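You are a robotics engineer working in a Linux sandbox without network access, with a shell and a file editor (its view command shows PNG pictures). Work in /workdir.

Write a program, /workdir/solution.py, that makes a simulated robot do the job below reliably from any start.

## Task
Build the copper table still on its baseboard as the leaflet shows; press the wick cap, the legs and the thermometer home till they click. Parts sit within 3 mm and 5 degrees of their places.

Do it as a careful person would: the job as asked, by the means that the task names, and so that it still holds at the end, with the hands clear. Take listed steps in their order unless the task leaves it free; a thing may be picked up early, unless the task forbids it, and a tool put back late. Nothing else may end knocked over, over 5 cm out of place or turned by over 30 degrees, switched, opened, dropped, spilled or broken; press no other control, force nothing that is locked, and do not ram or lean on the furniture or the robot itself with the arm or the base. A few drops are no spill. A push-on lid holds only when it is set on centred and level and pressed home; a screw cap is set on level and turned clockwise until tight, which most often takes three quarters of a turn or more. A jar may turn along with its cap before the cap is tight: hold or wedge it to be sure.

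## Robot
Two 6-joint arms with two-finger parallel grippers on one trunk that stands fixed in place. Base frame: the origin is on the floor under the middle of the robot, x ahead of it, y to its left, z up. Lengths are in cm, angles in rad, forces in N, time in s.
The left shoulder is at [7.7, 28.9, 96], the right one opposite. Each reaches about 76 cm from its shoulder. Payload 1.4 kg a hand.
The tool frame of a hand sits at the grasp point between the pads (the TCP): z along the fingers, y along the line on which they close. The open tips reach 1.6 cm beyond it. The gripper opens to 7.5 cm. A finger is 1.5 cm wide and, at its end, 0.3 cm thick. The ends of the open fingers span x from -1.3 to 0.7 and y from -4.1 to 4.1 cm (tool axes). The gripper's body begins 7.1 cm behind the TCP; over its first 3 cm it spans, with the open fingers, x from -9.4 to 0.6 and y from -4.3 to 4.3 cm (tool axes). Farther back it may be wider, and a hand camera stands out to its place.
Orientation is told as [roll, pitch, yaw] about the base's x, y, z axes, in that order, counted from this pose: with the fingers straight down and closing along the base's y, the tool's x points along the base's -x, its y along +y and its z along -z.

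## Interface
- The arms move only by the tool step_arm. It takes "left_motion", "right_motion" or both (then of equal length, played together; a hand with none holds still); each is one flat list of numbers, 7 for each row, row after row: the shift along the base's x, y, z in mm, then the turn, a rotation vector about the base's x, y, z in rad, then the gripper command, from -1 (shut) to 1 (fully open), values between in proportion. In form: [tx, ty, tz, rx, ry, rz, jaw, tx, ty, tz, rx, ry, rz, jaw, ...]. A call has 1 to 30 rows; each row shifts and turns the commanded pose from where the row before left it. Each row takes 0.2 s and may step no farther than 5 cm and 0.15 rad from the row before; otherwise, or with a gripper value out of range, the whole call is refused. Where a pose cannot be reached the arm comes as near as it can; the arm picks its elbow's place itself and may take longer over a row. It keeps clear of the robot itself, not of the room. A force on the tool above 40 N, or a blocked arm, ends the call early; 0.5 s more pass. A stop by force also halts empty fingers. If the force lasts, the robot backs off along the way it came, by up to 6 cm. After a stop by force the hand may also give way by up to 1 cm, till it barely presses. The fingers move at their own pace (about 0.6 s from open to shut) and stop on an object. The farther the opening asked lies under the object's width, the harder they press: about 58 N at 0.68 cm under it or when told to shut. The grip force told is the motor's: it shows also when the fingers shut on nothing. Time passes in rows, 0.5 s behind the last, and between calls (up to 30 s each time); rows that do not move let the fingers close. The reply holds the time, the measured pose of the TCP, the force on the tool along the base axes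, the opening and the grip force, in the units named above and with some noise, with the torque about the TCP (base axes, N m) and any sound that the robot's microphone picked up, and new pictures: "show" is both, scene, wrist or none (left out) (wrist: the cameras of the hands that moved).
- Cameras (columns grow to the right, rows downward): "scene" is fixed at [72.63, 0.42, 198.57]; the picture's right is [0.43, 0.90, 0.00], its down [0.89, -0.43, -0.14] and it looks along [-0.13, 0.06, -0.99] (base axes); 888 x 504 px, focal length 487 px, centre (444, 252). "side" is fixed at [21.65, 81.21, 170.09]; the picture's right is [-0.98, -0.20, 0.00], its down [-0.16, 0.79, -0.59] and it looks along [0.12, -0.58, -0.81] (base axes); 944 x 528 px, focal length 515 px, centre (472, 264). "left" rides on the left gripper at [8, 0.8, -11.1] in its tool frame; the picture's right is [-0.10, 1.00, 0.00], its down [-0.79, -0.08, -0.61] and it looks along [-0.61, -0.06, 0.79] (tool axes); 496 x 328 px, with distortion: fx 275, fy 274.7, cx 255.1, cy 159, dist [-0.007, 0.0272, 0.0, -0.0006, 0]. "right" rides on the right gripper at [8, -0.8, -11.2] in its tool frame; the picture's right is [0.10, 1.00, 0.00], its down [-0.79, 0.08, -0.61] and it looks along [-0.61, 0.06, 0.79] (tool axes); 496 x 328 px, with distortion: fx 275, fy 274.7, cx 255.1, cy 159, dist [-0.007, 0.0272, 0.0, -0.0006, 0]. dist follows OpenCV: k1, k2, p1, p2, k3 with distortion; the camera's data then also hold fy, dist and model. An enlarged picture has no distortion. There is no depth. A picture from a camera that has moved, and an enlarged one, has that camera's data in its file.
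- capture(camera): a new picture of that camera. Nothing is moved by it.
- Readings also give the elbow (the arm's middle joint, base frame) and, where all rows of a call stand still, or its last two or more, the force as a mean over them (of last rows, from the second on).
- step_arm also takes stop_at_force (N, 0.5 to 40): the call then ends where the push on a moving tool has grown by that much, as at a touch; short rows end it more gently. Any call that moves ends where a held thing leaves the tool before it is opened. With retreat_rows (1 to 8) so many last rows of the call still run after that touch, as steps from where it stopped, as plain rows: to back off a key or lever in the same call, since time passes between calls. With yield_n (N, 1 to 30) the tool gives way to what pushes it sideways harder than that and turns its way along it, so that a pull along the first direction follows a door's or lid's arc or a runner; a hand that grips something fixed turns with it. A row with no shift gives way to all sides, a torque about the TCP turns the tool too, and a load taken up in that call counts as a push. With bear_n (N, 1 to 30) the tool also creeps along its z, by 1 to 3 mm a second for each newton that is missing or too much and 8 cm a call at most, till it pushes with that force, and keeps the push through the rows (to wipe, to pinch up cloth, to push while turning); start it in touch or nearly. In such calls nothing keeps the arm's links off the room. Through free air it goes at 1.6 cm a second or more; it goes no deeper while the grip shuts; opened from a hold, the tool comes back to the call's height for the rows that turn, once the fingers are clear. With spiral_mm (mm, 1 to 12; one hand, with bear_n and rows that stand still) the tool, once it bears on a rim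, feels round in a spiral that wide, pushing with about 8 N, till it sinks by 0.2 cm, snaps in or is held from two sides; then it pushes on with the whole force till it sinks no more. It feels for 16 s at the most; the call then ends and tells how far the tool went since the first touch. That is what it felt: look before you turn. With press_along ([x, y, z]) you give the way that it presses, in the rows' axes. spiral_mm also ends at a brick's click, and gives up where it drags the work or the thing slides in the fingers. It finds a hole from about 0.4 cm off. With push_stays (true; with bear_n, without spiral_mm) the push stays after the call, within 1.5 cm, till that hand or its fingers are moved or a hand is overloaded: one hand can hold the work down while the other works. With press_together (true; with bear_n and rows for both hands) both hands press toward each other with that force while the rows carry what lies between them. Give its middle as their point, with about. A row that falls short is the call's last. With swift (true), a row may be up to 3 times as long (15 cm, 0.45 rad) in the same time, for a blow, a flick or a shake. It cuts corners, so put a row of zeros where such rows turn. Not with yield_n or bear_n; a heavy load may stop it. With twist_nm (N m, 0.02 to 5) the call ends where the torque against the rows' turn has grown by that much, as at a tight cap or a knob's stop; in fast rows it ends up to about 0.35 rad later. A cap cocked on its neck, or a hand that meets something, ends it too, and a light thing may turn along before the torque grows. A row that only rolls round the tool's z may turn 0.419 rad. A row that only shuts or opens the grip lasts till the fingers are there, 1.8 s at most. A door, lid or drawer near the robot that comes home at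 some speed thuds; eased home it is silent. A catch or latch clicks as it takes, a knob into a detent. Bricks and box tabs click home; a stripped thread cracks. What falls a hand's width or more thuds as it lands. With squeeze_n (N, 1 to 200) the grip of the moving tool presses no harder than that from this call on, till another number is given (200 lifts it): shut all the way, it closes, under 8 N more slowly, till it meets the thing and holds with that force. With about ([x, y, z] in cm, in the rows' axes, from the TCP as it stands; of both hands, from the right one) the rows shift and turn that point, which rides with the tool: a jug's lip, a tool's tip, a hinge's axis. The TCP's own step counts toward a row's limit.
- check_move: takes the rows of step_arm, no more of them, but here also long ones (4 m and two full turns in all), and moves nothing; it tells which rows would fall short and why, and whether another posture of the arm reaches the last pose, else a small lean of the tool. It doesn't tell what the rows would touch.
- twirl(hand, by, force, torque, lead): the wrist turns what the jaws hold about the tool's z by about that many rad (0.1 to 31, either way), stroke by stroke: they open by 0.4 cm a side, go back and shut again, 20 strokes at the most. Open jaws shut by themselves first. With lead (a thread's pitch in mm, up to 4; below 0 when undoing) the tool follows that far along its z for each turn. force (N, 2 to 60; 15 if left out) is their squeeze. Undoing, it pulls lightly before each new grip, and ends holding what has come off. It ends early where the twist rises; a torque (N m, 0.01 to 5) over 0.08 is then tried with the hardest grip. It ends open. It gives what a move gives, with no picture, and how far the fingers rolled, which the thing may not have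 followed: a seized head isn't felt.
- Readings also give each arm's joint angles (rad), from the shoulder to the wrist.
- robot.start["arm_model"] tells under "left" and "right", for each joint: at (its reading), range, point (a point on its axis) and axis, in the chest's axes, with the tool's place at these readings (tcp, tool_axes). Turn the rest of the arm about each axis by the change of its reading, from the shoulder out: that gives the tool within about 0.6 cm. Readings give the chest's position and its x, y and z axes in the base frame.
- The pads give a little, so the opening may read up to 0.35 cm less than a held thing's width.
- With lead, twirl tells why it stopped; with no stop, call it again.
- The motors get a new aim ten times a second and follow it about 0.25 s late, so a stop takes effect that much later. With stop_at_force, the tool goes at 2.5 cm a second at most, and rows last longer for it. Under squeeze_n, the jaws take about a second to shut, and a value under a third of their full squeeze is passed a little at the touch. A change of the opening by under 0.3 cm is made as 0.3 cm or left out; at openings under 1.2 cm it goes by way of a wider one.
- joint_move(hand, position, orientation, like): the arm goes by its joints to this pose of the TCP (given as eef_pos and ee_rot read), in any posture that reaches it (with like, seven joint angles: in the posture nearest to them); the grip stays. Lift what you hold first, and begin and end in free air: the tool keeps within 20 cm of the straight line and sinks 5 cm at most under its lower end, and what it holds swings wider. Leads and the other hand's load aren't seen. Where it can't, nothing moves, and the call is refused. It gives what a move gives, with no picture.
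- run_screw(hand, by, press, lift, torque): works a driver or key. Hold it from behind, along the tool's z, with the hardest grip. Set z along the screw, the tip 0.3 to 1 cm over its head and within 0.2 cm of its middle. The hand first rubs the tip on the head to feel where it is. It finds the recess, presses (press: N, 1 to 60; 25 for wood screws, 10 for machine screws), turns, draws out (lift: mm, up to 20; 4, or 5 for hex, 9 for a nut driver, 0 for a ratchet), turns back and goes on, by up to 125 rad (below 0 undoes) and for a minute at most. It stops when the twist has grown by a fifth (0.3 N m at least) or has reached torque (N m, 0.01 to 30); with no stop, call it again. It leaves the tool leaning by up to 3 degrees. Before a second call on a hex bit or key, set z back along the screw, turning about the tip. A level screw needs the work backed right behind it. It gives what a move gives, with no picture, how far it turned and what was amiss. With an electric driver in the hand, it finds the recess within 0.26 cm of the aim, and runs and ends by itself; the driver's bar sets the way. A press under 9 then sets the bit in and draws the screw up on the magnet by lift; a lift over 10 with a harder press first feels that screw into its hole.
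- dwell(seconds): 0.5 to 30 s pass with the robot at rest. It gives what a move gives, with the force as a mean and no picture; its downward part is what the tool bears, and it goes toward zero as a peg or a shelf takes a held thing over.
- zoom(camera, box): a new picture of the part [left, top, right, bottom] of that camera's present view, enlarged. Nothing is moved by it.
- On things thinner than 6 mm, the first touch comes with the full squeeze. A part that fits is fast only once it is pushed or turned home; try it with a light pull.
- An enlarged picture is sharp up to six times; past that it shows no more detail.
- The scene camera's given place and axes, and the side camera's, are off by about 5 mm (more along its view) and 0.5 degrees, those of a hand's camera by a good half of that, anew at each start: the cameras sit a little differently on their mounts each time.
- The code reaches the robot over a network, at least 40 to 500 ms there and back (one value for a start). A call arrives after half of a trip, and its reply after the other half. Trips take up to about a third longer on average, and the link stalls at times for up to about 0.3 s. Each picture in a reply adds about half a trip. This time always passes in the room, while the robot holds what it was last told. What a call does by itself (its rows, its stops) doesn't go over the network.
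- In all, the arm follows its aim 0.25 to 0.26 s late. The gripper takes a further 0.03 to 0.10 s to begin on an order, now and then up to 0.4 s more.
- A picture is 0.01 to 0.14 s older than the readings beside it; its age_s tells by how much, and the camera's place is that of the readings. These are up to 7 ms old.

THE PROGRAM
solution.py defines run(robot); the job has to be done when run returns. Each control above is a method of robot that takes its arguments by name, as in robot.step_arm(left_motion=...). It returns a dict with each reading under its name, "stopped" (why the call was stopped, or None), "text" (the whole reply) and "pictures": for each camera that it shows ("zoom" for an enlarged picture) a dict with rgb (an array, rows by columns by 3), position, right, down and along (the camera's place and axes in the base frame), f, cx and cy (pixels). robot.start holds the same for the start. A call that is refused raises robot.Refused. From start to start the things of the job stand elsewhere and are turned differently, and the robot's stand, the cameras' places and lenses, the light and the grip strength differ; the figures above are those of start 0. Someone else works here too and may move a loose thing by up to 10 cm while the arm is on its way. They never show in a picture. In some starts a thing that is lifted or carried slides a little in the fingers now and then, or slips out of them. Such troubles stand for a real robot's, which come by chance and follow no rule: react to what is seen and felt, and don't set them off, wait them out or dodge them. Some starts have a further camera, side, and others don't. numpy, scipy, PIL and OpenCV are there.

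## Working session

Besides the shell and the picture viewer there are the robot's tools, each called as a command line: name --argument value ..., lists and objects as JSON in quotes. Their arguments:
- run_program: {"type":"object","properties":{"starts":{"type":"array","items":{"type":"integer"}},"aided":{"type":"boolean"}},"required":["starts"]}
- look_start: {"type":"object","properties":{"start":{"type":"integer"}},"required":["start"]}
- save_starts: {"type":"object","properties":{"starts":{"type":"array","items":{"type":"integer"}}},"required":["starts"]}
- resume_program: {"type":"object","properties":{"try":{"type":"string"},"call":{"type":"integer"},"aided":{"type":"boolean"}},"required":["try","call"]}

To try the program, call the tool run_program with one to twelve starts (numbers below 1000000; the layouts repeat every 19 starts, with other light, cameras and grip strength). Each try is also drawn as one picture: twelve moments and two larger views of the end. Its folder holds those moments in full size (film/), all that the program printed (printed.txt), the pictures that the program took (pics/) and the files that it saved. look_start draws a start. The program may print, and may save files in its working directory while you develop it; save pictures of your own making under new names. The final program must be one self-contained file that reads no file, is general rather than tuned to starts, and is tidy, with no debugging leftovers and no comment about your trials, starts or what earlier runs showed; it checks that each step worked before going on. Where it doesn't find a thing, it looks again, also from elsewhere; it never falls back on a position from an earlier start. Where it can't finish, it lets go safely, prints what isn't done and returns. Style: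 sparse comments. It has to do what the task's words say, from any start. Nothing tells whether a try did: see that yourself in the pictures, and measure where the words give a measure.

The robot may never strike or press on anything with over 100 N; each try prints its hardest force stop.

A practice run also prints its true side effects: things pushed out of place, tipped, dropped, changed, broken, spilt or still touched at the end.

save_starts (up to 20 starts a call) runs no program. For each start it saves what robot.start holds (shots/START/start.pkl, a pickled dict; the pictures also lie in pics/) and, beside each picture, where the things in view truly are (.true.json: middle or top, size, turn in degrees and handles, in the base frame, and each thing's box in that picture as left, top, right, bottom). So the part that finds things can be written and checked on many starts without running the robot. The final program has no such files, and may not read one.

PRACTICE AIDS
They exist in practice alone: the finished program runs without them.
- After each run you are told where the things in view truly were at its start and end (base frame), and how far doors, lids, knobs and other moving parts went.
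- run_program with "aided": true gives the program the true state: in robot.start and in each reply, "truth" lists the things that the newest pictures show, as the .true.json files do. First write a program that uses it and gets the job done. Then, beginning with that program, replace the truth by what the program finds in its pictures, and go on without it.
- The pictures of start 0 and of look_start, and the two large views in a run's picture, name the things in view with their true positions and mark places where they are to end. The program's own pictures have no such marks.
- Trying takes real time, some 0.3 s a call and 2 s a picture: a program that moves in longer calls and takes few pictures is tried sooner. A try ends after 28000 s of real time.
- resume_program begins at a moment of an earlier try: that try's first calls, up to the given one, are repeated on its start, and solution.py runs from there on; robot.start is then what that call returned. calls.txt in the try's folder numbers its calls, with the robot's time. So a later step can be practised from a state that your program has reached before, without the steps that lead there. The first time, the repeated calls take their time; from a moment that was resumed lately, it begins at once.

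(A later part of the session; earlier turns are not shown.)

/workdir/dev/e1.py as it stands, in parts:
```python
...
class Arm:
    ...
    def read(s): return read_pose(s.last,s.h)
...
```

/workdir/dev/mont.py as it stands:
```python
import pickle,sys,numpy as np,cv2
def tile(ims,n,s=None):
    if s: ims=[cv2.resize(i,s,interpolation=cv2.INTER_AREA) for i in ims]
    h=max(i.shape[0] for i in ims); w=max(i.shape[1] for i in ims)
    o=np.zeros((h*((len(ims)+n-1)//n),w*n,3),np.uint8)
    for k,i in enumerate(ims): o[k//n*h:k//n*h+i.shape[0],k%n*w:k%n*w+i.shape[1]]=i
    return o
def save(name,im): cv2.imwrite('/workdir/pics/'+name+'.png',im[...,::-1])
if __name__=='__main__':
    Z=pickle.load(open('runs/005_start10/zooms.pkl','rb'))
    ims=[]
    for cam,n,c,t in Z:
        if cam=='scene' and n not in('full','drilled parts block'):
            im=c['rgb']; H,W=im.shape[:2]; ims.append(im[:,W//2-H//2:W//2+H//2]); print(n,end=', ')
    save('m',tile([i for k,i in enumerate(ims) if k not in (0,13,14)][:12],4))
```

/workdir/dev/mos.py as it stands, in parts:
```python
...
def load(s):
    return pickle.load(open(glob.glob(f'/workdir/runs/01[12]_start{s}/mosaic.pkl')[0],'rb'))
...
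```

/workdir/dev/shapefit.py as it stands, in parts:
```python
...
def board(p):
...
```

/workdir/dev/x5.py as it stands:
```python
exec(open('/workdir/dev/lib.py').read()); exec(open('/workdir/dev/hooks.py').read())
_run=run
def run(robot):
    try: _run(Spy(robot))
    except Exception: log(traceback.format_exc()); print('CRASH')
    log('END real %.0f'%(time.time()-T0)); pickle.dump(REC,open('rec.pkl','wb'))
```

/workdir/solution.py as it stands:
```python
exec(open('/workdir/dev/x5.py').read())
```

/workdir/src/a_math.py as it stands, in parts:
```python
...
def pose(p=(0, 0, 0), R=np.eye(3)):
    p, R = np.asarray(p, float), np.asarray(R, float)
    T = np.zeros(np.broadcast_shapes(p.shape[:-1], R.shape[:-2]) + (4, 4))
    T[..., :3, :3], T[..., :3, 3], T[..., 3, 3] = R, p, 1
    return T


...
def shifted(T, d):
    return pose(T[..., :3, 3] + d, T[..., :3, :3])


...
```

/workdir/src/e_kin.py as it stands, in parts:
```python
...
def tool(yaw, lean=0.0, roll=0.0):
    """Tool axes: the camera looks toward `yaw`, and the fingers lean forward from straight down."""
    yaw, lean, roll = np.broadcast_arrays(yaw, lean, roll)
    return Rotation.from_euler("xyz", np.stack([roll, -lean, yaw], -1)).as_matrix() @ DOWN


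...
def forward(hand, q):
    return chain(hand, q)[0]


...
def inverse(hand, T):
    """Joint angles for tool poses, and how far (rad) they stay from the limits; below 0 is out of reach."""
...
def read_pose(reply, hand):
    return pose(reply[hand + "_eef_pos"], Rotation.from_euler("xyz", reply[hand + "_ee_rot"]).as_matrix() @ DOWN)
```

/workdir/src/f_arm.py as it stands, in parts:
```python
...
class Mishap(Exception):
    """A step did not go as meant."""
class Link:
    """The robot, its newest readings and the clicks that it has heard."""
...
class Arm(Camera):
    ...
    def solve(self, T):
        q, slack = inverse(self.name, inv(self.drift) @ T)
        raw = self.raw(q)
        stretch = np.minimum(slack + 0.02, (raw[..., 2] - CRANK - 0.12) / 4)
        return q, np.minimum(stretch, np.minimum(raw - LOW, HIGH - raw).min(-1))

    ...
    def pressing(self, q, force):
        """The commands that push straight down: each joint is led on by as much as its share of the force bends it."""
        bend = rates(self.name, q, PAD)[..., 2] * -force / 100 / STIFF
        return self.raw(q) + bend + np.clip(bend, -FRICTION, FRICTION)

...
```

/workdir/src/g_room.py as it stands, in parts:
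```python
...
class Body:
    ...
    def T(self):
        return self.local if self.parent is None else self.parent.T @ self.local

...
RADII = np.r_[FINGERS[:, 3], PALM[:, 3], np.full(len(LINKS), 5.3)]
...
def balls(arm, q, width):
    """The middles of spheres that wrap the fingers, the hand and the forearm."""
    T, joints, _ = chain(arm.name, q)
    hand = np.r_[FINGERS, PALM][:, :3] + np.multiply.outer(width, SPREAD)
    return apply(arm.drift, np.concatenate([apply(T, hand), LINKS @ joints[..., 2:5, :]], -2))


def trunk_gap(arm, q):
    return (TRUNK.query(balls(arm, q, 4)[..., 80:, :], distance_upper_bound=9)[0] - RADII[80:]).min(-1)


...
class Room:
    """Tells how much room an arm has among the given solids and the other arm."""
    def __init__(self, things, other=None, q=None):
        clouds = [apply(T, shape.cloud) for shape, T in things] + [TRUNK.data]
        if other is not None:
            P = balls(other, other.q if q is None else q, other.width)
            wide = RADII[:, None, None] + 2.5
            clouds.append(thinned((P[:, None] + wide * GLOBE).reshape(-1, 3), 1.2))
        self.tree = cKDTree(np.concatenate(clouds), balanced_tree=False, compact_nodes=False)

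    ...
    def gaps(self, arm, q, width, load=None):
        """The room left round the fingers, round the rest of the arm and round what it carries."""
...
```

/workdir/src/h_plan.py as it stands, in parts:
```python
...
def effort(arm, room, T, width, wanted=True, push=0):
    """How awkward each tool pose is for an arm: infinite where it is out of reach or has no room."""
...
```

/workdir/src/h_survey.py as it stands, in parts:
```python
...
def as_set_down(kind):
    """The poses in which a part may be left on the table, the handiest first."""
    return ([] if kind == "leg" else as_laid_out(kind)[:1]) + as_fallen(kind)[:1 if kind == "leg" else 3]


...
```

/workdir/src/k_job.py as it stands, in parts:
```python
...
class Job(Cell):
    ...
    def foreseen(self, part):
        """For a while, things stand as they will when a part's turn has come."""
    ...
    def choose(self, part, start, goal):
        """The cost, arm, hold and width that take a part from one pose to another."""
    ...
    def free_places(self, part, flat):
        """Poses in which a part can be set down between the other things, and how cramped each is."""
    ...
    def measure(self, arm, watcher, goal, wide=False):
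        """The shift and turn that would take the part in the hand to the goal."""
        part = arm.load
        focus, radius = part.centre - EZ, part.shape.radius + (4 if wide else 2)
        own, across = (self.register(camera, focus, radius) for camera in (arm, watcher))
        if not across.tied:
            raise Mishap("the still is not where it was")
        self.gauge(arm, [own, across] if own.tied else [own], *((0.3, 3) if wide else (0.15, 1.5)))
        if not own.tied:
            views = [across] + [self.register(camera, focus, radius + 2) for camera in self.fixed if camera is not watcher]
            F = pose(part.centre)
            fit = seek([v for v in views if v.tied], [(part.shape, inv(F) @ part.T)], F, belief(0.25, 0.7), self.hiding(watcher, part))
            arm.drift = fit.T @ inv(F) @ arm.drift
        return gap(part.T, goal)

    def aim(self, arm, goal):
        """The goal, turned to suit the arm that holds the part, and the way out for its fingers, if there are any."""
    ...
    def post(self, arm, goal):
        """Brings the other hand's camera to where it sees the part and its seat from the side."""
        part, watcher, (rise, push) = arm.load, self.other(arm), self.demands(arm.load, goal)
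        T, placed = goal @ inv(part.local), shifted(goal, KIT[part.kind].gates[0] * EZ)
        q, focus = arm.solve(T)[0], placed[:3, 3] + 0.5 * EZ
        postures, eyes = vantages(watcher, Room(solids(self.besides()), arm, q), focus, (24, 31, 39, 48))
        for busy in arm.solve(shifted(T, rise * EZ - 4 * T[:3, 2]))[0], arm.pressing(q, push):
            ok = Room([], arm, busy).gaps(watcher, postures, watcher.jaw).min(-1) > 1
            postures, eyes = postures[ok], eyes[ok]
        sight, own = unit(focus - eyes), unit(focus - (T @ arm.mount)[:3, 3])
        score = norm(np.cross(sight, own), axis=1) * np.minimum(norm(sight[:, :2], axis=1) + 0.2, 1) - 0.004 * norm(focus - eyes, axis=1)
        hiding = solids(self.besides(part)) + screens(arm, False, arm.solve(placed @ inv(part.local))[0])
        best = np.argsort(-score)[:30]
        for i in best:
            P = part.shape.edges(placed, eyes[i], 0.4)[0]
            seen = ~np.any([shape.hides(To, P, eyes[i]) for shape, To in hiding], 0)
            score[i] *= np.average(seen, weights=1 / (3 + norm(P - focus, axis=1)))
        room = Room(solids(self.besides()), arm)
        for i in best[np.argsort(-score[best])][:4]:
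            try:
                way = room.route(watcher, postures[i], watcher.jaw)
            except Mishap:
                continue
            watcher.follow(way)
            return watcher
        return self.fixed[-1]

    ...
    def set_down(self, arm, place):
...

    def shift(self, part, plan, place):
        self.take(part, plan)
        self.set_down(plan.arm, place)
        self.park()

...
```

```bash
cd /workdir; cat src/a_math.py src/c_parts.py; sed -n 1,200p src/d_view.py
```

```text
import collections
import contextlib
import functools
import itertools

import cv2
import numpy as np
from scipy.sparse.csgraph import dijkstra
from scipy.spatial import ConvexHull, cKDTree
from scipy.spatial.transform import Rotation

cv2.setNumThreads(1)
DEG = np.pi / 180
EX, EY, EZ = np.eye(3)
AXES = np.r_[np.eye(3), -np.eye(3)]
norm = np.linalg.norm


# ---------------------------------------------------------------- rigid motions (cm, rad)

def unit(v):
    v = np.asarray(v, float)
    return v / (norm(v, axis=-1, keepdims=True) + 1e-12)


def rot(v):
    return Rotation.from_rotvec(v).as_matrix()


def rotvec(R):
    return Rotation.from_matrix(R).as_rotvec()


def pose(p=(0, 0, 0), R=np.eye(3)):
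    p, R = np.asarray(p, float), np.asarray(R, float)
    T = np.zeros(np.broadcast_shapes(p.shape[:-1], R.shape[:-2]) + (4, 4))
    T[..., :3, :3], T[..., :3, 3], T[..., 3, 3] = R, p, 1
    return T


def spin(angle):
    return pose(R=rot(np.multiply.outer(angle, EZ)))


def inv(T):
    R = np.swapaxes(T[..., :3, :3], -1, -2)
    return pose(-(R @ T[..., :3, 3:])[..., 0], R)


def apply(T, P):
    return np.asarray(P) @ np.swapaxes(T[..., :3, :3], -1, -2) + (T[:3, 3] if T.ndim == 2 else T[..., None, :3, 3])


def shifted(T, d):
    return pose(T[..., :3, 3] + d, T[..., :3, :3])


def nudged(T, d):
    return pose(T[:3, 3] + d[:3], rot(d[3:]) @ T[:3, :3])


def gap(A, B):
    """The shift and turn that take pose A to pose B."""
    return np.concatenate([B[..., :3, 3] - A[..., :3, 3],
                           rotvec(B[..., :3, :3] @ np.swapaxes(A[..., :3, :3], -1, -2))], -1)


def swing(a, b):
    """The shortest turn from direction a to direction b."""
    c = np.cross(a, b)
    return unit(c) * np.arctan2(norm(c), a @ b)


def wrap(a, period=2 * np.pi):
    return (a + period / 2) % period - period / 2


def heading(v):
    return np.arctan2(v[..., 1], v[..., 0])



# ---------------------------------------------------------------- the kit, as the leaflet draws it

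TABLE = 74.0
BOARD_TOP, BURNER_X, PEDESTAL_X, GLASS_X = 1.8, -8.5, 4.5, 11.8
THIRDS = [5.8 * np.array([np.cos(a), np.sin(a)]) for a in np.radians([90, 210, 330])]
PEGS = (-9.25, -5.75, -2.25)


def slab(length, width, low, high, round_off):
    corners, b = [(1, 1), (-1, 1), (-1, -1), (1, -1), (1, 1)], round_off
    levels = ((b, low), (0, low + b), (0, high - b), (b, high))
    body = Hull([(x * (length - u), y * (width - u), z) for x, y in corners[:4] for u, z in levels])
    return [body] + [Tube([(x * (length - b), y * (width - b), z) for x, y in corners], b) for z in (high - b, low + b)]


def hole(radius, z, at):
    return hoop(radius, radius + 0.01, z - 0.02, z + 0.002, at, skip=(0, 1, 2))


def baseboard():
    t = BOARD_TOP
    socket = [(0.53, t), (0.845, t), (0.845, 3.21), (0.625, 3.21), (0.53, 3.07)]
    return Shape(*slab(15.98, 7.48, 0.2, t, 0.28),
                 hoop(2.8, 2.96, t, 2.42, (BURNER_X, 0)), hoop(2.14, 2.29, t, 2.32, (GLASS_X, 0)),
                 Lathe([(0, t), (3.38, t), (3.38, 8.03), (0, 8.03)], (PEDESTAL_X, 0), skip=(2,)),
                 hoop(2.98, 3.38, 8.03, 8.87, (PEDESTAL_X, 0), notch=0.23),
                 *[Lathe(socket, p + [BURNER_X, 0], skip=(0, 4)) for p in THIRDS], grain=0.35)


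def worm():
    u, turns = np.linspace(0, 1, 7)[:-1], 23.62
    ease = u + 0.78 * u * (1 - u)
    a = np.r_[2.27 * (u - 1), np.linspace(0, turns, 53), turns + 2.27 * (1 - u[::-1])]
    r = 2.37 * np.r_[ease, np.ones(53), ease[::-1]]
    z = np.r_[2.29 + 0.39 * u, np.linspace(2.68, 6.87, 53), 7.28 - 0.41 * u[::-1]]
    funnel = [(0, 7.05), (0.25, 7.05), (0.9, 8.12), (0.94, 8.12), (0.94, 9.7), (0.85, 9.7), (0.52, 9.2), (0.52, 8.2), (0, 8.2)]
    return Shape(Tube(np.r_[[[0, 0, 0]], np.c_[r * np.cos(a), r * np.sin(a), z]], 0.282), Lathe(funnel, skip=(2, 7)))


SHAPES = {
    "baseboard": baseboard(),
    "block": Shape(*slab(11.25, 3, 0, 2.2, 0.15), *[hole(0.57, 2.2, (x, 0)) for x in PEGS]),
    "rest": Shape(box((-4.3, -4.3, 0), (4.3, 4.3, 0.55)), box((-4.3, -4.3, 0.55), (-3.2, 4.3, 1.8)), box((3.2, -4.3, 0.55), (4.3, 4.3, 1.8))),
    "leaflet": Shape(Hull([(x, y + d, z) for x in (-21.1, 21.1) for y, z in ((0, 0.1), (15.15, 26.4)) for d in (0, 0.3)],
                          [(0, 2), (4, 6), (0, 4), (2, 6)]), box((-21, 0.4, 0), (21, 19.3, 0.2), False), grain=0.7),
    "burner": Shape(Lathe([(0, 0), (2.6, 0), (2.6, 2.12), (2.12, 2.76), (1, 2.76), (1, 3.45), (0.91, 3.6), (0, 3.6)])),
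    "cap": Shape(Lathe([(0, 1.1), (1.02, 1.1), (1.02, 0), (1.35, 0), (1.35, 1.39), (1.06, 1.6), (0.4, 1.6), (0.4, 2.04),
                        (0.375, 2.04), (0.375, 2.6), (0, 2.6)], skip=(1, 5), lines=[(1.355, 1.39)])),
    "leg": Shape(Lathe([(0, 0), (0.5, 0), (0.5, 9), (0.29, 9), (0.29, 9.6), (0.1, 10), (0, 10)])),
    "ring": Shape(hoop(4.5, 6.8, 0, 0.3), *[hole(0.405, 0.3, p) for p in THIRDS]),
    "boiler": Shape(Lathe([(0, 0), (3.38, 0), (4.05, 0.5), (4.4, 2.55), (4.75, 2.55), (4.75, 2.95), (4.47, 2.95), (4.53, 4),
                           (4.3, 5), (3.6, 6), (2.5, 6.75), (2.5, 8.8), (2.44, 8.8), (2.44, 6.8), (0, 1)], skip=(3, 10, 12, 13))),
    "sieve": Shape(Lathe([(0, 0), (2.02, 0), (2.29, 0.44), (2.29, 3.42), (2.56, 3.42), (2.56, 3.56), (2.2, 3.56), (2.2, 0.2),
                          (0.2, 0.2), (0.2, 4.26), (0.635, 4.26), (0.635, 5.4), (0.5, 5.6), (0, 5.6)])),
    "glass": Shape(Lathe([(0, 0), (1.9, 0), (1.9, 4.6), (1.72, 4.6), (1.72, 0.32), (0, 0.32)], clear=True,
                         lines=[(1.92, 1.34), (1.92, 2.46), (1.92, 3.58)])),
    "cooler": Shape(Lathe([(0, 0), (2.87, 0), (2.87, 7.56), (2.9, 7.56), (2.9, 7.8), (2.82, 7.8), (2.82, 0.2), (0, 0.2)], skip=(2,)),
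                    Tube([(2.8, 0, 0.71), (5.8, 0, 0.69), (6.55, 0, 0.38)], 0.28)),
    "coil": worm(),
    "head": Shape(Lathe([(0, 3), (2.6, 1.2), (2.6, 0), (2.82, 0), (2.82, 1.39), (3.43, 2.3), (3.74, 3.3), (3.59, 4.3), (3.03, 5.3),
                         (2.01, 6.3), (1.18, 7.3), (1.08, 8), (1.08, 9.29), (0.27, 9.29), (0.27, 8), (0, 8)], skip=(1, 14)),
                  Tube([(0.8, 0, 7.9), (3.73, 0, 9.05), (7.2, 0, 9.2), (10.71, 0, 7.41), (12.64, 0, 4.7), (13, 0, 3.15), (13, 0, 0)], 0.457)),
    "thermometer": Shape(Lathe([(0, 0), (0.1, 0), (0.233, 0.4), (0.233, 3.67), (0.69, 3.67), (0.69, 4.47), (1.8, 4.47), (1.8, 5.5), (0, 5.5)])),
}

# ---------------------------------------------------------------- pictures

def camera_pose(pic):
    u, _, v = np.linalg.svd(np.c_[pic["right"], pic["down"], pic["along"]])
    return pose(pic["position"], u @ v)


class View:
    """An undistorted picture; T is the camera's pose."""

    def __init__(self, pic, T=None):
        self.T = camera_pose(pic) if T is None else T
        self.rgb, self.f = np.ascontiguousarray(pic["rgb"]), float(pic["f"])
        self.c = np.array([pic["cx"], pic["cy"]]) - 0.5
        self.size = np.array(self.rgb.shape[1::-1])
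        if pic.get("dist") is not None:
            K = np.array([[self.f, 0, self.c[0]], [0, self.f, self.c[1]], [0, 0, 1]])
            lens = K * [[1, 1, 1], [1, pic.get("fy", self.f) / self.f, 1], [1, 1, 1]]
            maps = cv2.initUndistortRectifyMap(lens, np.array(pic["dist"], float), None, K, tuple(self.size), cv2.CV_32F)
            self.rgb = cv2.remap(self.rgb, *maps, cv2.INTER_CUBIC, borderMode=cv2.BORDER_REPLICATE)
        self._slopes = None

    @property
    def eye(self):
        return self.T[:3, 3]

    @property
    def slopes(self):
        if self._slopes is None:
            lab = cv2.cvtColor(self.rgb.astype(np.float32) / 255, cv2.COLOR_RGB2Lab)
            light = 45 * np.log(lab[..., 0] + 25)
            img = np.dstack([cv2.GaussianBlur(light, (0, 0), 0.7), 1.5 * cv2.GaussianBlur(lab[..., 1:], (0, 0), 1.1)])
            slopes = [cv2.Sobel(img, cv2.CV_32F, 1 - k, k, scale=0.125) for k in (0, 1)]
            grain = max(0.12, float(np.median(norm(slopes[0][::5, ::5], axis=2))))
            self._slopes = [s / grain for s in slopes]
        return self._slopes

    def project(self, P):
        Q = apply(inv(self.T), P)
        return self.c + self.f * Q[..., :2] / np.maximum(Q[..., 2:], 0.5)

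    def rays(self, uv):
        q = (np.asarray(uv, float) - self.c) / self.f
        return np.concatenate([q, np.ones_like(q[..., :1])], -1) @ self.T[:3, :3].T

    def on_plane(self, uv, z):
        d = self.rays(uv)
        return self.eye + d * ((z - self.eye[2]) / np.minimum(d[..., 2:], -0.02))

    def holds(self, uv, margin=3):
        return ((uv > margin) & (uv < self.size - 1 - margin)).all(-1)

    def outline(self, shape, T, others=(), spacing=5):
        """Visible edge points of a shape, their pixels and their normals in the picture."""
        step = spacing * norm(apply(T, shape.centre) - self.eye) / self.f
        P, D = shape.edges(T, self.eye, step)
        uv = self.project(P)
        keep = self.holds(uv)
        for other, To in others:
            keep[keep] = ~other.hides(To, P[keep], self.eye)
        P, D, uv = P[keep], D[keep], uv[keep]
        return P, uv, unit(self.project(P + 0.01 * D) - uv)[:, ::-1] * [1, -1]

    def edges_near(self, uv, n, reach, most=4):
        """Offsets along the normals at which the picture has an edge, and how clear each is (0 to 1)."""
        s, t = np.arange(-reach - 1, reach + 2.0), n[:, ::-1] * [1, -1]
        at = uv[:, None, None] + s[:, None, None] * n[:, None, None] + np.array([[-2], [0], [2]]) * t[:, None, None]
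        grid = at.reshape(len(uv), -1, 2).astype(np.float32)
        gx, gy = (cv2.remap(g, grid, None, cv2.INTER_LINEAR).reshape(*at.shape[:3], 3).mean(2) for g in self.slopes)
        across = norm(gx * n[:, None, :1] + gy * n[:, None, 1:], axis=2)
        along = norm(gx * t[:, None, :1] + gy * t[:, None, 1:], axis=2)
        a, b, c = across[:, :-2], across[:, 1:-1], across[:, 2:]
        strength = np.where((b > a) & (b >= c), np.maximum(b - 1.5 * along[:, 1:-1] - 0.7, 0), 0)
        offset = s[1:-1] + np.clip(0.5 * (a - c) / np.minimum(a - 2 * b + c, -1e-6), -0.5, 0.5)
        best = np.argsort(-strength, axis=1)[:, :most]
        strength = np.take_along_axis(strength, best, 1)
        return np.take_along_axis(offset, best, 1), strength / (strength + 3)

    def pull(self, P, n, about):
        """Pixels along n that the points move for a shift and for a turn about a point."""
        Q = apply(inv(self.T), P)
        g = self.f / Q[:, 2:] * np.c_[n, -(n * Q[:, :2]).sum(1) / Q[:, 2]] @ self.T[:3, :3].T
        return np.c_[g, np.cross(P - about, g)]

    def around(self, point, radius):
        """The part of the picture that shows the room round a point."""
        uv, half = self.project(point), 1.3 * radius * self.f / norm(point - self.eye) + 10
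        lo = np.clip(uv - half, 0, self.size - 24).astype(int)
        hi = np.clip(uv + half, lo + 24, self.size).astype(int)
        cx, cy = self.c + 0.5 - lo
        return View(dict(rgb=self.rgb[lo[1]:hi[1], lo[0]:hi[0]], f=self.f, cx=cx, cy=cy), self.T)

    def smaller(self, k):
        size = (self.size / k).astype(int)
        rgb = cv2.resize(self.rgb[:int(size[1] * k), :int(size[0] * k)], tuple(size), interpolation=cv2.INTER_AREA)
        cx, cy = (self.c + 0.5) / k
        return View(dict(rgb=rgb, f=self.f / k, cx=cx, cy=cy), self.T)

    def edge_maps(self, pad):
        """For each of 12 directions, how much more of such an edge lies at a pixel than round about."""
        gx, gy = self.slopes
        xx, xy, yy = (cv2.GaussianBlur((a * b).sum(2), (0, 0), 0.8) for a, b in ((gx, gx), (gx, gy), (gy, gy)))
        maps = []
        for a in np.arange(12) * np.pi / 12:
            across = np.maximum(xx * np.cos(a) ** 2 + xy * np.sin(2 * a) + yy * np.sin(a) ** 2, 0).astype(np.float32)
            m = np.maximum(np.sqrt(across) - 1.3 * np.sqrt(np.abs(xx + yy - across)), 0)
            m = cv2.GaussianBlur(m / (m + 3), (0, 0), 0.8)
            maps.append(np.pad(m - 0.7 * cv2.blur(m, (15, 15)), pad))
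        return maps


def slide(maps, pad, uv, n, window):
    """The edge score of an outline at every shift of up to `window` pixels."""
    total = np.zeros((2 * window + 1,) * 2, np.float32)
    bins = np.round(heading(n) / (np.pi / 12)).astype(int) % 12
    for (u, v), b in zip(np.round(uv).astype(int) + pad - window, bins):
        total += maps[b][v:v + 2 * window + 1, u:u + 2 * window + 1]
    return total


def peaks(score, count, apart):
    top = np.flatnonzero(score >= cv2.dilate(score, np.ones((2 * apart + 1,) * 2, np.uint8)))
    top = top[np.argsort(-score.flat[top])[:count]]
    return [(score.flat[i], np.array(np.unravel_index(i, score.shape)[::-1])) for i in top]


def belief(shift, turn, axes=np.eye(3)):
    """An information matrix from the doubts in place (cm) and turn (degrees) along the given axes."""
    axes = np.kron(np.eye(2), axes)
    return axes @ np.diag(np.r_[np.ones(3) * shift, np.ones(3) * turn * DEG] ** -2.0) @ axes.T


class Fit:
    """Moves a group of shapes, rigidly tied to the pose T, onto the edges in the pictures."""

    def __init__(self, views, group, T, prior, others=(), gates=(10, 5, 3), mean=None):
        mean = T if mean is None else mean
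        for reach in gates:
            J, offsets, clear = [np.zeros((0, 6))], [np.zeros((0, 4))], [np.zeros((0, 4))]
            placed = [(shape, T @ L) for shape, L in group]
            for view in views:
                for i, (shape, Ts) in enumerate(placed):
                    P, uv, n = view.outline(shape, Ts, placed[:i] + placed[i + 1:] + list(others))
                    if len(P):
                        o, w = view.edges_near(uv, n, reach + 1)
                        J.append(view.pull(P, n, T[:3, 3])), offsets.append(o), clear.append(w)
            J, offsets, clear = map(np.concatenate, (J, offsets, clear))
            d, away = np.zeros(6), gap(mean, T)
            for sigma in np.geomspace(reach * 0.6, max(0.8, reach * 0.2), 7):
                miss = offsets - (J @ d)[:, None]
                w = clear * np.exp(-0.5 * (miss / sigma) ** 2)
                w /= 0.15 + w.sum(1, keepdims=True)
                trust = 0.15 / max(sigma, 1) ** 2
                self.info = trust * (J.T * w.sum(1)) @ J
                d += 1.3 * np.linalg.solve(self.info + prior, trust * J.T @ (w * miss).sum(1) - prior @ (away + d))
            T = nudged(T, d)
        near = (clear * np.exp(-0.5 * ((offsets - (J @ d)[:, None]) / 1.0) ** 2)).max(1)
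        self.T, self.count, self.total = T, len(near), near.sum()
        self.score = self.total / max(self.count, 20)
        self.strain = gap(mean, T) @ prior @ gap(mean, T)


def hunt(view, maps, group, guesses, window, others=()):
    """Slides each guessed pose over the picture; gives the best as (score, guess, pixel shift)."""
    pad, found = (len(maps[0]) - view.size[1]) // 2, []
    for T in guesses:
        placed = [(shape, T @ L) for shape, L in group]
        lines = [view.outline(*placed[i], placed[:i] + placed[i + 1:] + list(others), 3) for i in range(len(placed))]
        uv, n = (np.concatenate([line[k] for line in lines]) for k in (1, 2))
        if len(uv) > 10:
            score = slide(maps, pad, uv, n, window) / np.sqrt(len(uv))
            found += [(s, T, at - window) for s, at in peaks(score, 3, 2)]
    return sorted(found, key=lambda c: -c[0])


def seek(views, group, T, prior, others=(), guesses=None):
    """A fit that may start further off than the edges lie apart."""
    doubt, (shape, L) = np.linalg.inv(prior), group[0]
    centre, starts, small = apply(T @ L, shape.centre), [T], []
    for view in views:
        J = view.pull(np.array([centre, centre]), np.eye(2), T[:3, 3])
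        spread = 3 * np.sqrt(np.linalg.eigvalsh(J @ doubt @ J.T)[1])
        k = float(np.clip(min(spread / 15, shape.radius * view.f / norm(centre - view.eye) / 35), 1, 4))
        small.append(view.smaller(k))
        window = int(min(spread / k, 150)) + 2
        for _, guess, shift in hunt(small[-1], small[-1].edge_maps(window), group, guesses or [T], window, others)[:3 if guesses else 2]:
            start = nudged(guess, doubt @ J.T @ np.linalg.solve(J @ doubt @ J.T + np.eye(2), shift * k))
            if guess is not T or norm(shift) > 2.5:
                starts.append(start)
    if len(starts) > 1:
        fits = [Fit(small, group, start, prior, others, (6, 4), T) for start in starts]
        starts = [max(fits, key=lambda fit: fit.total - 0.3 * fit.strain).T]
    return Fit(views, group, starts[0], prior, others, (10, 5, 3), T)
```

```bash
cd /workdir; grep -n "step |" runs/019_start*/log.txt | cut -c1-150; cat dev/lib.py; cat > dev/sc.py <<'E'
exec(open('/workdir/dev/lib.py').read())
import pickle,sys
class A:
    def __init__(s,n): s.name=n; s.drift=np.eye(4)
for run in sys.argv[1:]:
    REC=pickle.load(open(run+'/rec.pkl','rb'))
    cur={}; out=[]
    for i,r in enumerate(REC):
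        if r['tag']!='send' or 'raw1' not in r: continue
        cur[r['hand']]=r['raw1']
        if len(cur)==2:
            q=dict(cur); q[r['hand']]=r['aims'][-1]
            PL,PR=[balls(A(h),q[h],4) for h in HANDS]
            D=norm(PL[:,None]-PR,axis=2)-RADII[:,None]-RADII
            a,b=np.unravel_index(D.argmin(),D.shape)
            short=norm(gap(forward(r['hand'],r['aims'][-1]),forward(r['hand'],r['raw1']))[:3])
            if D.min()<6: out.append((round(D.min(),1),i,r['hand'],r['who'],a-len(FINGERS),b-len(FINGERS),round(short,1)))
    print(run,len(out)); 
    for o in sorted(out)[:8]: print('  ',*o)
print(len(FINGERS),len(PALM),len(LINKS))
E
python3 dev/sc.py runs/019_start*
```

```text
runs/019_start40/log.txt:44:[59 161s]    step | right hand out of reach, approached as far as the arm can: row 29 (row 29: the arm would meet the othe
runs/019_start40/log.txt:52:[64 168s]    step | left hand out of reach, approached as far as the arm can: row 1 (row 1: the arm would meet the other a
runs/019_start40/log.txt:59:[68 174s]    step | left hand out of reach, approached as far as the arm can: row 1 (row 1: the arm would meet the other a
runs/019_start40/log.txt:60:[69 175s]    step | left hand out of reach, approached as far as the arm can: row 1 (row 1: the arm would meet the other a
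runs/019_start43/log.txt:24:[29 97s]    step | right hand out of reach, approached as far as the arm can: row 6 (row 6: the arm would meet the robot's
runs/019_start43/log.txt:25:[30 98s]    step | right hand out of reach, approached as far as the arm can: row 1 (row 1: the arm would meet the robot's
runs/019_start43/log.txt:46:[62 179s]    step | left hand out of reach, approached as far as the arm can: row 29 (row 29: the arm would meet the other
import glob,sys,pickle,json,time
for _f in sorted(glob.glob('/workdir/src/*.py')): exec(compile(open(_f).read(),_f,'exec'))
sys.path.insert(0,'/workdir/dev')
from mont import tile,save
np.set_printoptions(precision=2,suppress=True,linewidth=170)
def draw(view,items,col=(0,255,255),img=None,k=1,others=(),spacing=5):
    img=cv2.resize(view.rgb,None,fx=k,fy=k,interpolation=cv2.INTER_CUBIC) if img is None else img
    for i,(sh,T) in enumerate(items):
        P,uv,n=view.outline(sh,T,[o for j,o in enumerate(items) if j!=i]+list(others),spacing=spacing)
        for p in uv: cv2.circle(img,tuple((((p+.5)*k-.5)*16).round().astype(int)),10,col,-1,cv2.LINE_AA,4)
    return img
runs/019_start40 223
   2.3 25 right follow/post 15 -14 1.4
   2.5 292 left line/seat 15 -14 1.3
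   2.7 224 left line/seat 15 -14 1.0
   2.7 317 left line/seat 15 -14 1.6
   2.7 330 left line/seat 15 -14 0.4
   2.8 121 left line/seat 15 -14 0.8
   2.8 318 left trim/new 15 -14 0.3
   2.9 108 left line/seat 15 -14 0.8
runs/019_start43 105
   3.5 105 right line/reach 24 2 0.7
   3.6 150 left bear/new 24 2 1.5
   3.7 59 left bear/new 24 2 1.6
   3.7 121 left bear/new 24 2 1.6
   3.8 112 left trim/new 24 2 0.4
   3.8 120 left line/lower 24 2 0.6
   3.8 149 left line/lower 24 2 0.8
   3.8 161 left bear/new 24 2 1.5
runs/019_start47 50
   3.1 234 right follow/post 15 -14 0.6
   3.2 259 left line/seat 15 -14 1.5
   3.3 235 left trim/new 15 -14 0.3
   3.3 246 left line/seat 15 -14 1.1
   3.3 247 left trim/new 15 -14 0.6
   3.3 260 left trim/new 15 -14 0.1
   3.3 272 left line/seat 15 -14 1.3
   3.3 273 left trim/new 15 -14 0.5
runs/019_start53 210
   3.9 239 left line/reach 20 -13 0.5
   4.1 184 right follow/post 20 -13 0.3
   4.1 200 left line/seat 20 -13 0.9
   4.1 211 left line/seat 20 -13 1.5
   4.1 224 left line/seat 20 -13 1.1
   4.1 238 left line/seat 20 -13 1.2
   4.2 225 left trim/new 20 -13 0.5
   4.4 185 left trim/new 20 -25 0.4
138 22 9
```

```bash
cd /workdir; cat > dev/x6.py <<'E'
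exec(open('/workdir/dev/lib.py').read())
def run(robot):
    link=Link(robot); arms=[Arm(link,n) for n in HANDS]; rng=np.random.default_rng(robot.start['left_eef_pos'][0].__hash__()%1000); out=[]
    T0=[read_pose(robot.start,h) for h in HANDS]; q0=[inverse(h,T)[0] for h,T in zip(HANDS,T0)]
    def dist(q):
        PL,PR=[balls(a,x,7.5) for a,x in zip(arms,q)]
        D=norm(PL[:,None]-PR,axis=2)-RADII[:,None]-RADII
        return D.min()
    t0=time.time()
    while time.time()-t0<420:
        p=np.array([rng.uniform(32,58),rng.uniform(-15,15),rng.uniform(77,98)]); b=rng.integers(2)
        Tb=pose(p,tool(rng.uniform(-np.pi,np.pi),rng.uniform(-10,80)*DEG))
        qb,s=inverse(HANDS[b],Tb)
        if s<0.1: continue
        R=tool(rng.uniform(-np.pi,np.pi,200),rng.uniform(-12,73,200)*DEG); eye=p-R@SIGHT*rng.uniform(20,40,(200,1))
        Tw=pose(eye-R@arms[1-b].mount[:3,3],R); qw,s=inverse(HANDS[1-b],Tw); qw=qw[(s>0.1)&(Tw[:,2,3]>76)]
        for w in qw[:12]:
            q=[None,None]; q[b]=qb; q[1-b]=w
            d=dist(q)
            if not 0<d<8 or min(trunk_gap(a,x) for a,x in zip(arms,q))<2: continue
            paths=[None,None]; park=PARK[HANDS[1-b]]
            paths[1-b]=np.r_[np.linspace(q0[1-b],park,5),np.tile(park,(7,1)),np.linspace(park,w,13)[1:]]
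            paths[b]=np.r_[np.tile(q0[b],(5,1)),np.linspace(q0[b],qb,8)[1:],np.tile(qb,(12,1))]
            k={}
            for h,P in zip(HANDS,paths):
                F=forward(h,P); k[h+'_motion']=np.c_[gap(F[:-1],F[1:])*[10,10,10,1,1,1],np.ones(len(P)-1)].ravel().tolist()
            try: r=robot.check_move(**k)['text']
            except robot.Refused as e: r='REFUSED %s'%e
            out.append((b,paths,r)); break
    pickle.dump(out,open('sc.pkl','wb')); print(len(out))
E
echo "exec(open('/workdir/dev/x6.py').read())" > solution.py
```

```text
(no output)
```

run_program --starts '[0,1]'

```text
start 0: the program ran to its end; ended at 263 s after 1119 calls; force stops 0; side effects: none; picture: runs/020_start0/film.png
truly, at the start (base frame, cm): still baseboard middle [48.0, 10.0, 78.4], turned -90.0 degrees; spirit burner middle [61.3, 15.0, 75.8], turned 80.0 degrees; stand ring middle [44.3, 39.3, 75.9], turned -88.0 degrees; copper boiler middle [28.9, 20.4, 78.4], turned -106.0 degrees; herb sieve middle [41.3, 58.7, 76.8], turned 163.0 degrees; onion head middle [43.6, -18.8, 78.9], turned -97.0 degrees; receiving glass middle [62.5, -20.2, 76.3], turned 81.0 degrees; copper cooler middle [31.6, -15.3, 77.9], turned -27.0 degrees; copper coil middle [80.7, -34.8, 76.6], turned 130.0 degrees; wick cap middle [33.0, -2.2, 75.3], turned -42.0 degrees; stand leg middle [54.7, -15.8, 79.6], turned -95.0 degrees; stand leg middle [54.4, -19.3, 79.6], turned -95.0 degrees; stand leg middle [54.1, -22.8, 79.6], turned -95.0 degrees; dial thermometer middle [62.5, 2.4, 75.8], turned -168.0 degrees; ring rest middle [44.3, 39.3, 74.9], turned -108.0 degrees; drilled parts block middle [53.9, -25.0, 75.1], turned -95.0 degrees
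truly, at the end (base frame, cm): still baseboard middle [48.0, 10.0, 78.4], turned -90.0 degrees; spirit burner middle [61.3, 15.0, 75.8], turned 80.0 degrees; stand ring middle [44.3, 39.3, 75.9], turned -88.0 degrees; copper boiler middle [28.9, 20.4, 78.4], turned -106.0 degrees; herb sieve middle [41.3, 58.7, 76.8], turned 163.0 degrees; onion head middle [43.6, -18.8, 78.9], turned -97.0 degrees; receiving glass middle [62.5, -20.2, 76.3], turned 81.0 degrees; copper cooler middle [31.6, -15.3, 77.9], turned -27.0 degrees; copper coil middle [80.7, -34.8, 76.6], turned 130.0 degrees; wick cap middle [33.0, -2.2, 75.3], turned -42.0 degrees; stand leg middle [54.7, -15.8, 79.6], turned -95.0 degrees; stand leg middle [54.4, -19.3, 79.6], turned -95.0 degrees; stand leg middle [54.1, -22.8, 79.6], turned -95.0 degrees; dial thermometer middle [62.5, 2.4, 75.8], turned -168.0 degrees; ring rest middle [44.3, 39.3, 74.9], turned -108.0 degrees; drilled parts block middle [53.9, -25.0, 75.1], turned -95.0 degrees
1119

start 1: the program ran to its end; ended at 167 s after 1315 calls; force stops 0; side effects: none; picture: runs/020_start1/film.png
truly, at the start (base frame, cm): still baseboard middle [55.6, 9.1, 78.4], turned -93.0 degrees; spirit burner middle [39.3, -4.9, 75.8], turned 151.0 degrees; stand ring middle [64.3, 38.4, 75.9], turned -66.0 degrees; copper boiler middle [44.1, 40.9, 78.4], turned -1.0 degrees; herb sieve middle [42.9, 56.0, 76.8], turned -7.0 degrees; onion head middle [51.8, -20.2, 78.9], turned -92.0 degrees; receiving glass middle [42.1, -29.9, 76.3], turned 64.0 degrees; copper cooler middle [39.9, -18.2, 77.9], turned -40.0 degrees; copper coil middle [41.1, -35.0, 76.6], turned -69.0 degrees; wick cap middle [45.1, 31.2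, 75.3], turned -51.0 degrees; stand leg middle [64.5, -12.5, 79.6], turned -90.0 degrees; stand leg middle [64.5, -16.0, 79.6], turned -90.0 degrees; stand leg middle [64.5, -19.5, 79.6], turned -90.0 degrees; dial thermometer middle [75.4, -22.3, 75.8], turned 21.0 degrees
truly, at the end (base frame, cm): still baseboard middle [55.6, 9.1, 78.4], turned -93.0 degrees; spirit burner middle [39.3, -4.9, 75.8], turned 151.0 degrees; stand ring middle [64.3, 38.4, 75.9], turned -66.0 degrees; copper boiler middle [44.1, 40.9, 78.4], turned -1.0 degrees; herb sieve middle [42.9, 56.0, 76.8], turned -7.0 degrees; onion head middle [51.8, -20.2, 78.9], turned -92.0 degrees; receiving glass middle [42.1, -29.9, 76.3], turned 64.0 degrees; copper cooler middle [39.9, -18.2, 77.9], turned -40.0 degrees; copper coil middle [41.1, -35.0, 76.6], turned -69.0 degrees; wick cap middle [45.1, 31.2, 75.3], turned -51.0 degrees; stand leg middle [64.5, -12.5, 79.6], turned -90.0 degrees; stand leg middle [64.5, -16.0, 79.6], turned -90.0 degrees; stand leg middle [64.5, -19.5, 79.6], turned -90.0 degrees; dial thermometer middle [75.4, -22.3, 75.8], turned 21.0 degrees
1315
```

```bash
cd /workdir; cat > dev/sc2.py <<'E'
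exec(open('/workdir/dev/lib.py').read())
import re
out=sum((pickle.load(open('runs/020_start%d/sc.pkl'%i,'rb')) for i in (0,1)),[])
for o in out[:4]: print(o[2][:500]); print('--')
E
python3 dev/sc2.py
```

```text
left hand would fall short: row 23 (row 23: the arm would meet the other arm; short by 0.4 cm and 0.017 rad; another posture of the arm reaches the last pose)
--
every row is in reach
--
right hand would fall short: row 23 (row 23: the arm would meet the other arm; short by 4.0 cm and 0.105 rad; another posture of the arm reaches the last pose)
--
every row is in reach
--
```

```bash
cd /workdir; cat > dev/sc2.py <<'E'
exec(open('/workdir/dev/lib.py').read())
import re
out=sum((pickle.load(open('runs/020_start%d/sc.pkl'%i,'rb')) for i in (0,1)),[])
class A:
    def __init__(s,n): s.name=n; s.drift=np.eye(4)
Q=[];Y=[];c=collections.Counter()
for b,paths,r in out:
    if r=='every row is in reach': Q.append([p[-1] for p in paths]); Y.append(0); c['ok']+=1; continue
    m=re.match(r'(\w+) hand would fall short: rows? ([\d, ]+?)(?: to \d+)? \(row (\d+): the arm would meet the other arm',r)
    if m and m.group(1)==HANDS[1-b] and int(m.group(3))>=12 and r.count('fall short')==1:
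        i=int(m.group(3))
        first=int(re.findall(r'\d+',m.group(2))[0])
        if i==first and i==23: Q.append([p[-1] for p in paths]); Y.append(1); c['hit']+=1
        else: c['early']+=1; (c['early']<4 and print(r[:200]))
    else: c['other']+=1; (c['other']<4 and print(r[:200]))
Q=np.array(Q);Y=np.array(Y); print(c)
pickle.dump((Q,Y),open('dev/scq.pkl','wb'))
PL,PR=[balls(A(h),Q[:,i],7.5) for i,h in enumerate(HANDS)]
D=np.array([(norm(l[:,None]-r,axis=2)-RADII[:,None]-RADII).min() for l,r in zip(PL,PR)])
for lo in range(8): m=(D>=lo)&(D<lo+1); print(lo,m.sum(),Y[m].sum())
for i in np.argsort(-D*Y)[:14]:
    d=norm(PL[i][:,None]-PR[i],axis=2)-RADII[:,None]-RADII; a,b=np.unravel_index(d.argmin(),d.shape)
    f=lambda a:'F%s'%np.round(FINGERS[a,:3],0) if a<len(FINGERS) else 'P%s'%PALM[a-len(FINGERS),:3] if a<len(FINGERS)+len(PALM) else 'L%d'%(a-160)
    print('%.1f'%D[i],f(a),f(b))
E
python3 dev/sc2.py
```

```text
right hand would fall short: row 21, 22, 23 (row 21: the arm would meet the other arm; short by 0.9 cm and 0.035 rad; another posture of the arm reaches the last pose)
left hand would fall short: row 21, 22, 23 (row 21: the arm would meet the robot's body; short by 0.7 cm and 0.035 rad; another posture of the arm reaches the last pose)
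right hand would fall short: row 21, 22, 23 (row 21: the arm would meet the other arm; short by 6.3 cm and 0.122 rad; no clear posture reaches the last pose from here; it does with the tool turned by 
left hand would fall short: row 22, 23 (row 22: the arm would meet the other arm; short by 6.9 cm and 0.14 rad; another posture of the arm reaches the last pose)
left hand would fall short: row 21, 22, 23 (row 21: the arm would meet the robot's body; short by 2.5 cm and 0.122 rad; no clear posture reaches the last pose from here; it does with the tool turned b
right hand would fall short: row 23 (row 23: the arm would meet the robot's body; short by 3.0 cm and 0.14 rad; no clear posture reaches the last pose from here; it does with the tool turned by [-0.20
Counter({'ok': 2242, 'hit': 160, 'early': 23, 'other': 9})
0 369 80
1 357 44
2 349 22
3 312 13
4 279 1
5 274 0
6 232 0
7 230 0
4.9 F[-8. -1. -6.] L2
3.9 L7 F[-8.  1. -6.]
3.8 F[-4. -1. -6.] L4
3.8 F[-8. -1. -6.] L7
3.8 L8 F[-8.  1. -6.]
3.7 F[-2. -0.  0.] L8
3.7 F[-1.  0.  1.] F[-8.  1. -6.]
3.5 F[-2.  0. -1.] F[-8.  1. -6.]
3.4 F[-3. -0. -2.] L8
3.4 F[-8. -1. -6.] L7
3.2 L7 F[-8.  1. -6.]
3.2 F[-8. -1. -6.] L3
3.1 L8 F[-2.  0.  0.]
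3.0 P[-7.9 -2.8 -8.6] F[-1.  0.  1.]
```

```bash
cd /workdir; python3 - <<'E'
import re
p='src/g_room.py'; s=open(p).read(); s=s.replace("wide = RADII[:, None, None] + 2.5","wide = RADII[:, None, None] + 3.2"); open(p,'w').write(s)
p='src/k_job.py'; s=open(p).read()
s=s.replace("""        for busy in arm.solve(shifted(T, rise * EZ - 4 * T[:3, 2]))[0], arm.pressing(q, push):
            ok = Room([], arm, busy).gaps(watcher, postures, watcher.jaw).min(-1) > 1
""","""        for busy in *arm.solve(shifted(T, np.array([rise * EZ, -4.5 * T[:3, 2]])))[0], arm.pressing(q, push):
            ok = Room([], arm, busy).gaps(watcher, postures, watcher.jaw).min(-1) > 1.5
""")
old=s[s.index("        part = arm.load\n        for flat in as_set_down(part.kind):"):s.index("    def shift(self")]
new='''        part, ways = arm.load, []
        for flat in as_set_down(part.kind):
            places, cost = self.free_places(part, flat)
            cost = cost + effort(arm, None, places[:, None] @ TURNS[::max(3, 36 // KIT[part.kind].turns)] @ inv(part.local), 0).min(1)
            cost = cost + norm(places[:, :3, 3] - self.board.centre, axis=1) / 40
            for place in places[np.argsort(cost)[:np.isfinite(cost).sum()]][:60:3]:
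                if len(ways) < 6 and self.aim(arm, place):
                    with self.foreseen(part) as goal:
                        ways.append((self.choose(part, place, goal).cost, place))
        if not ways:
            raise Mishap("there is no place to set the %s down" % part.kind)
        self.set_down(arm, min(ways, key=lambda way: way[0])[1])

'''
s=s.replace(old,new); open(p,'w').write(s)
E
echo "exec(open('/workdir/dev/x5.py').read())" > solution.py; python3 -c "exec(open('dev/lib.py').read())"
```

```text
(no output)
```

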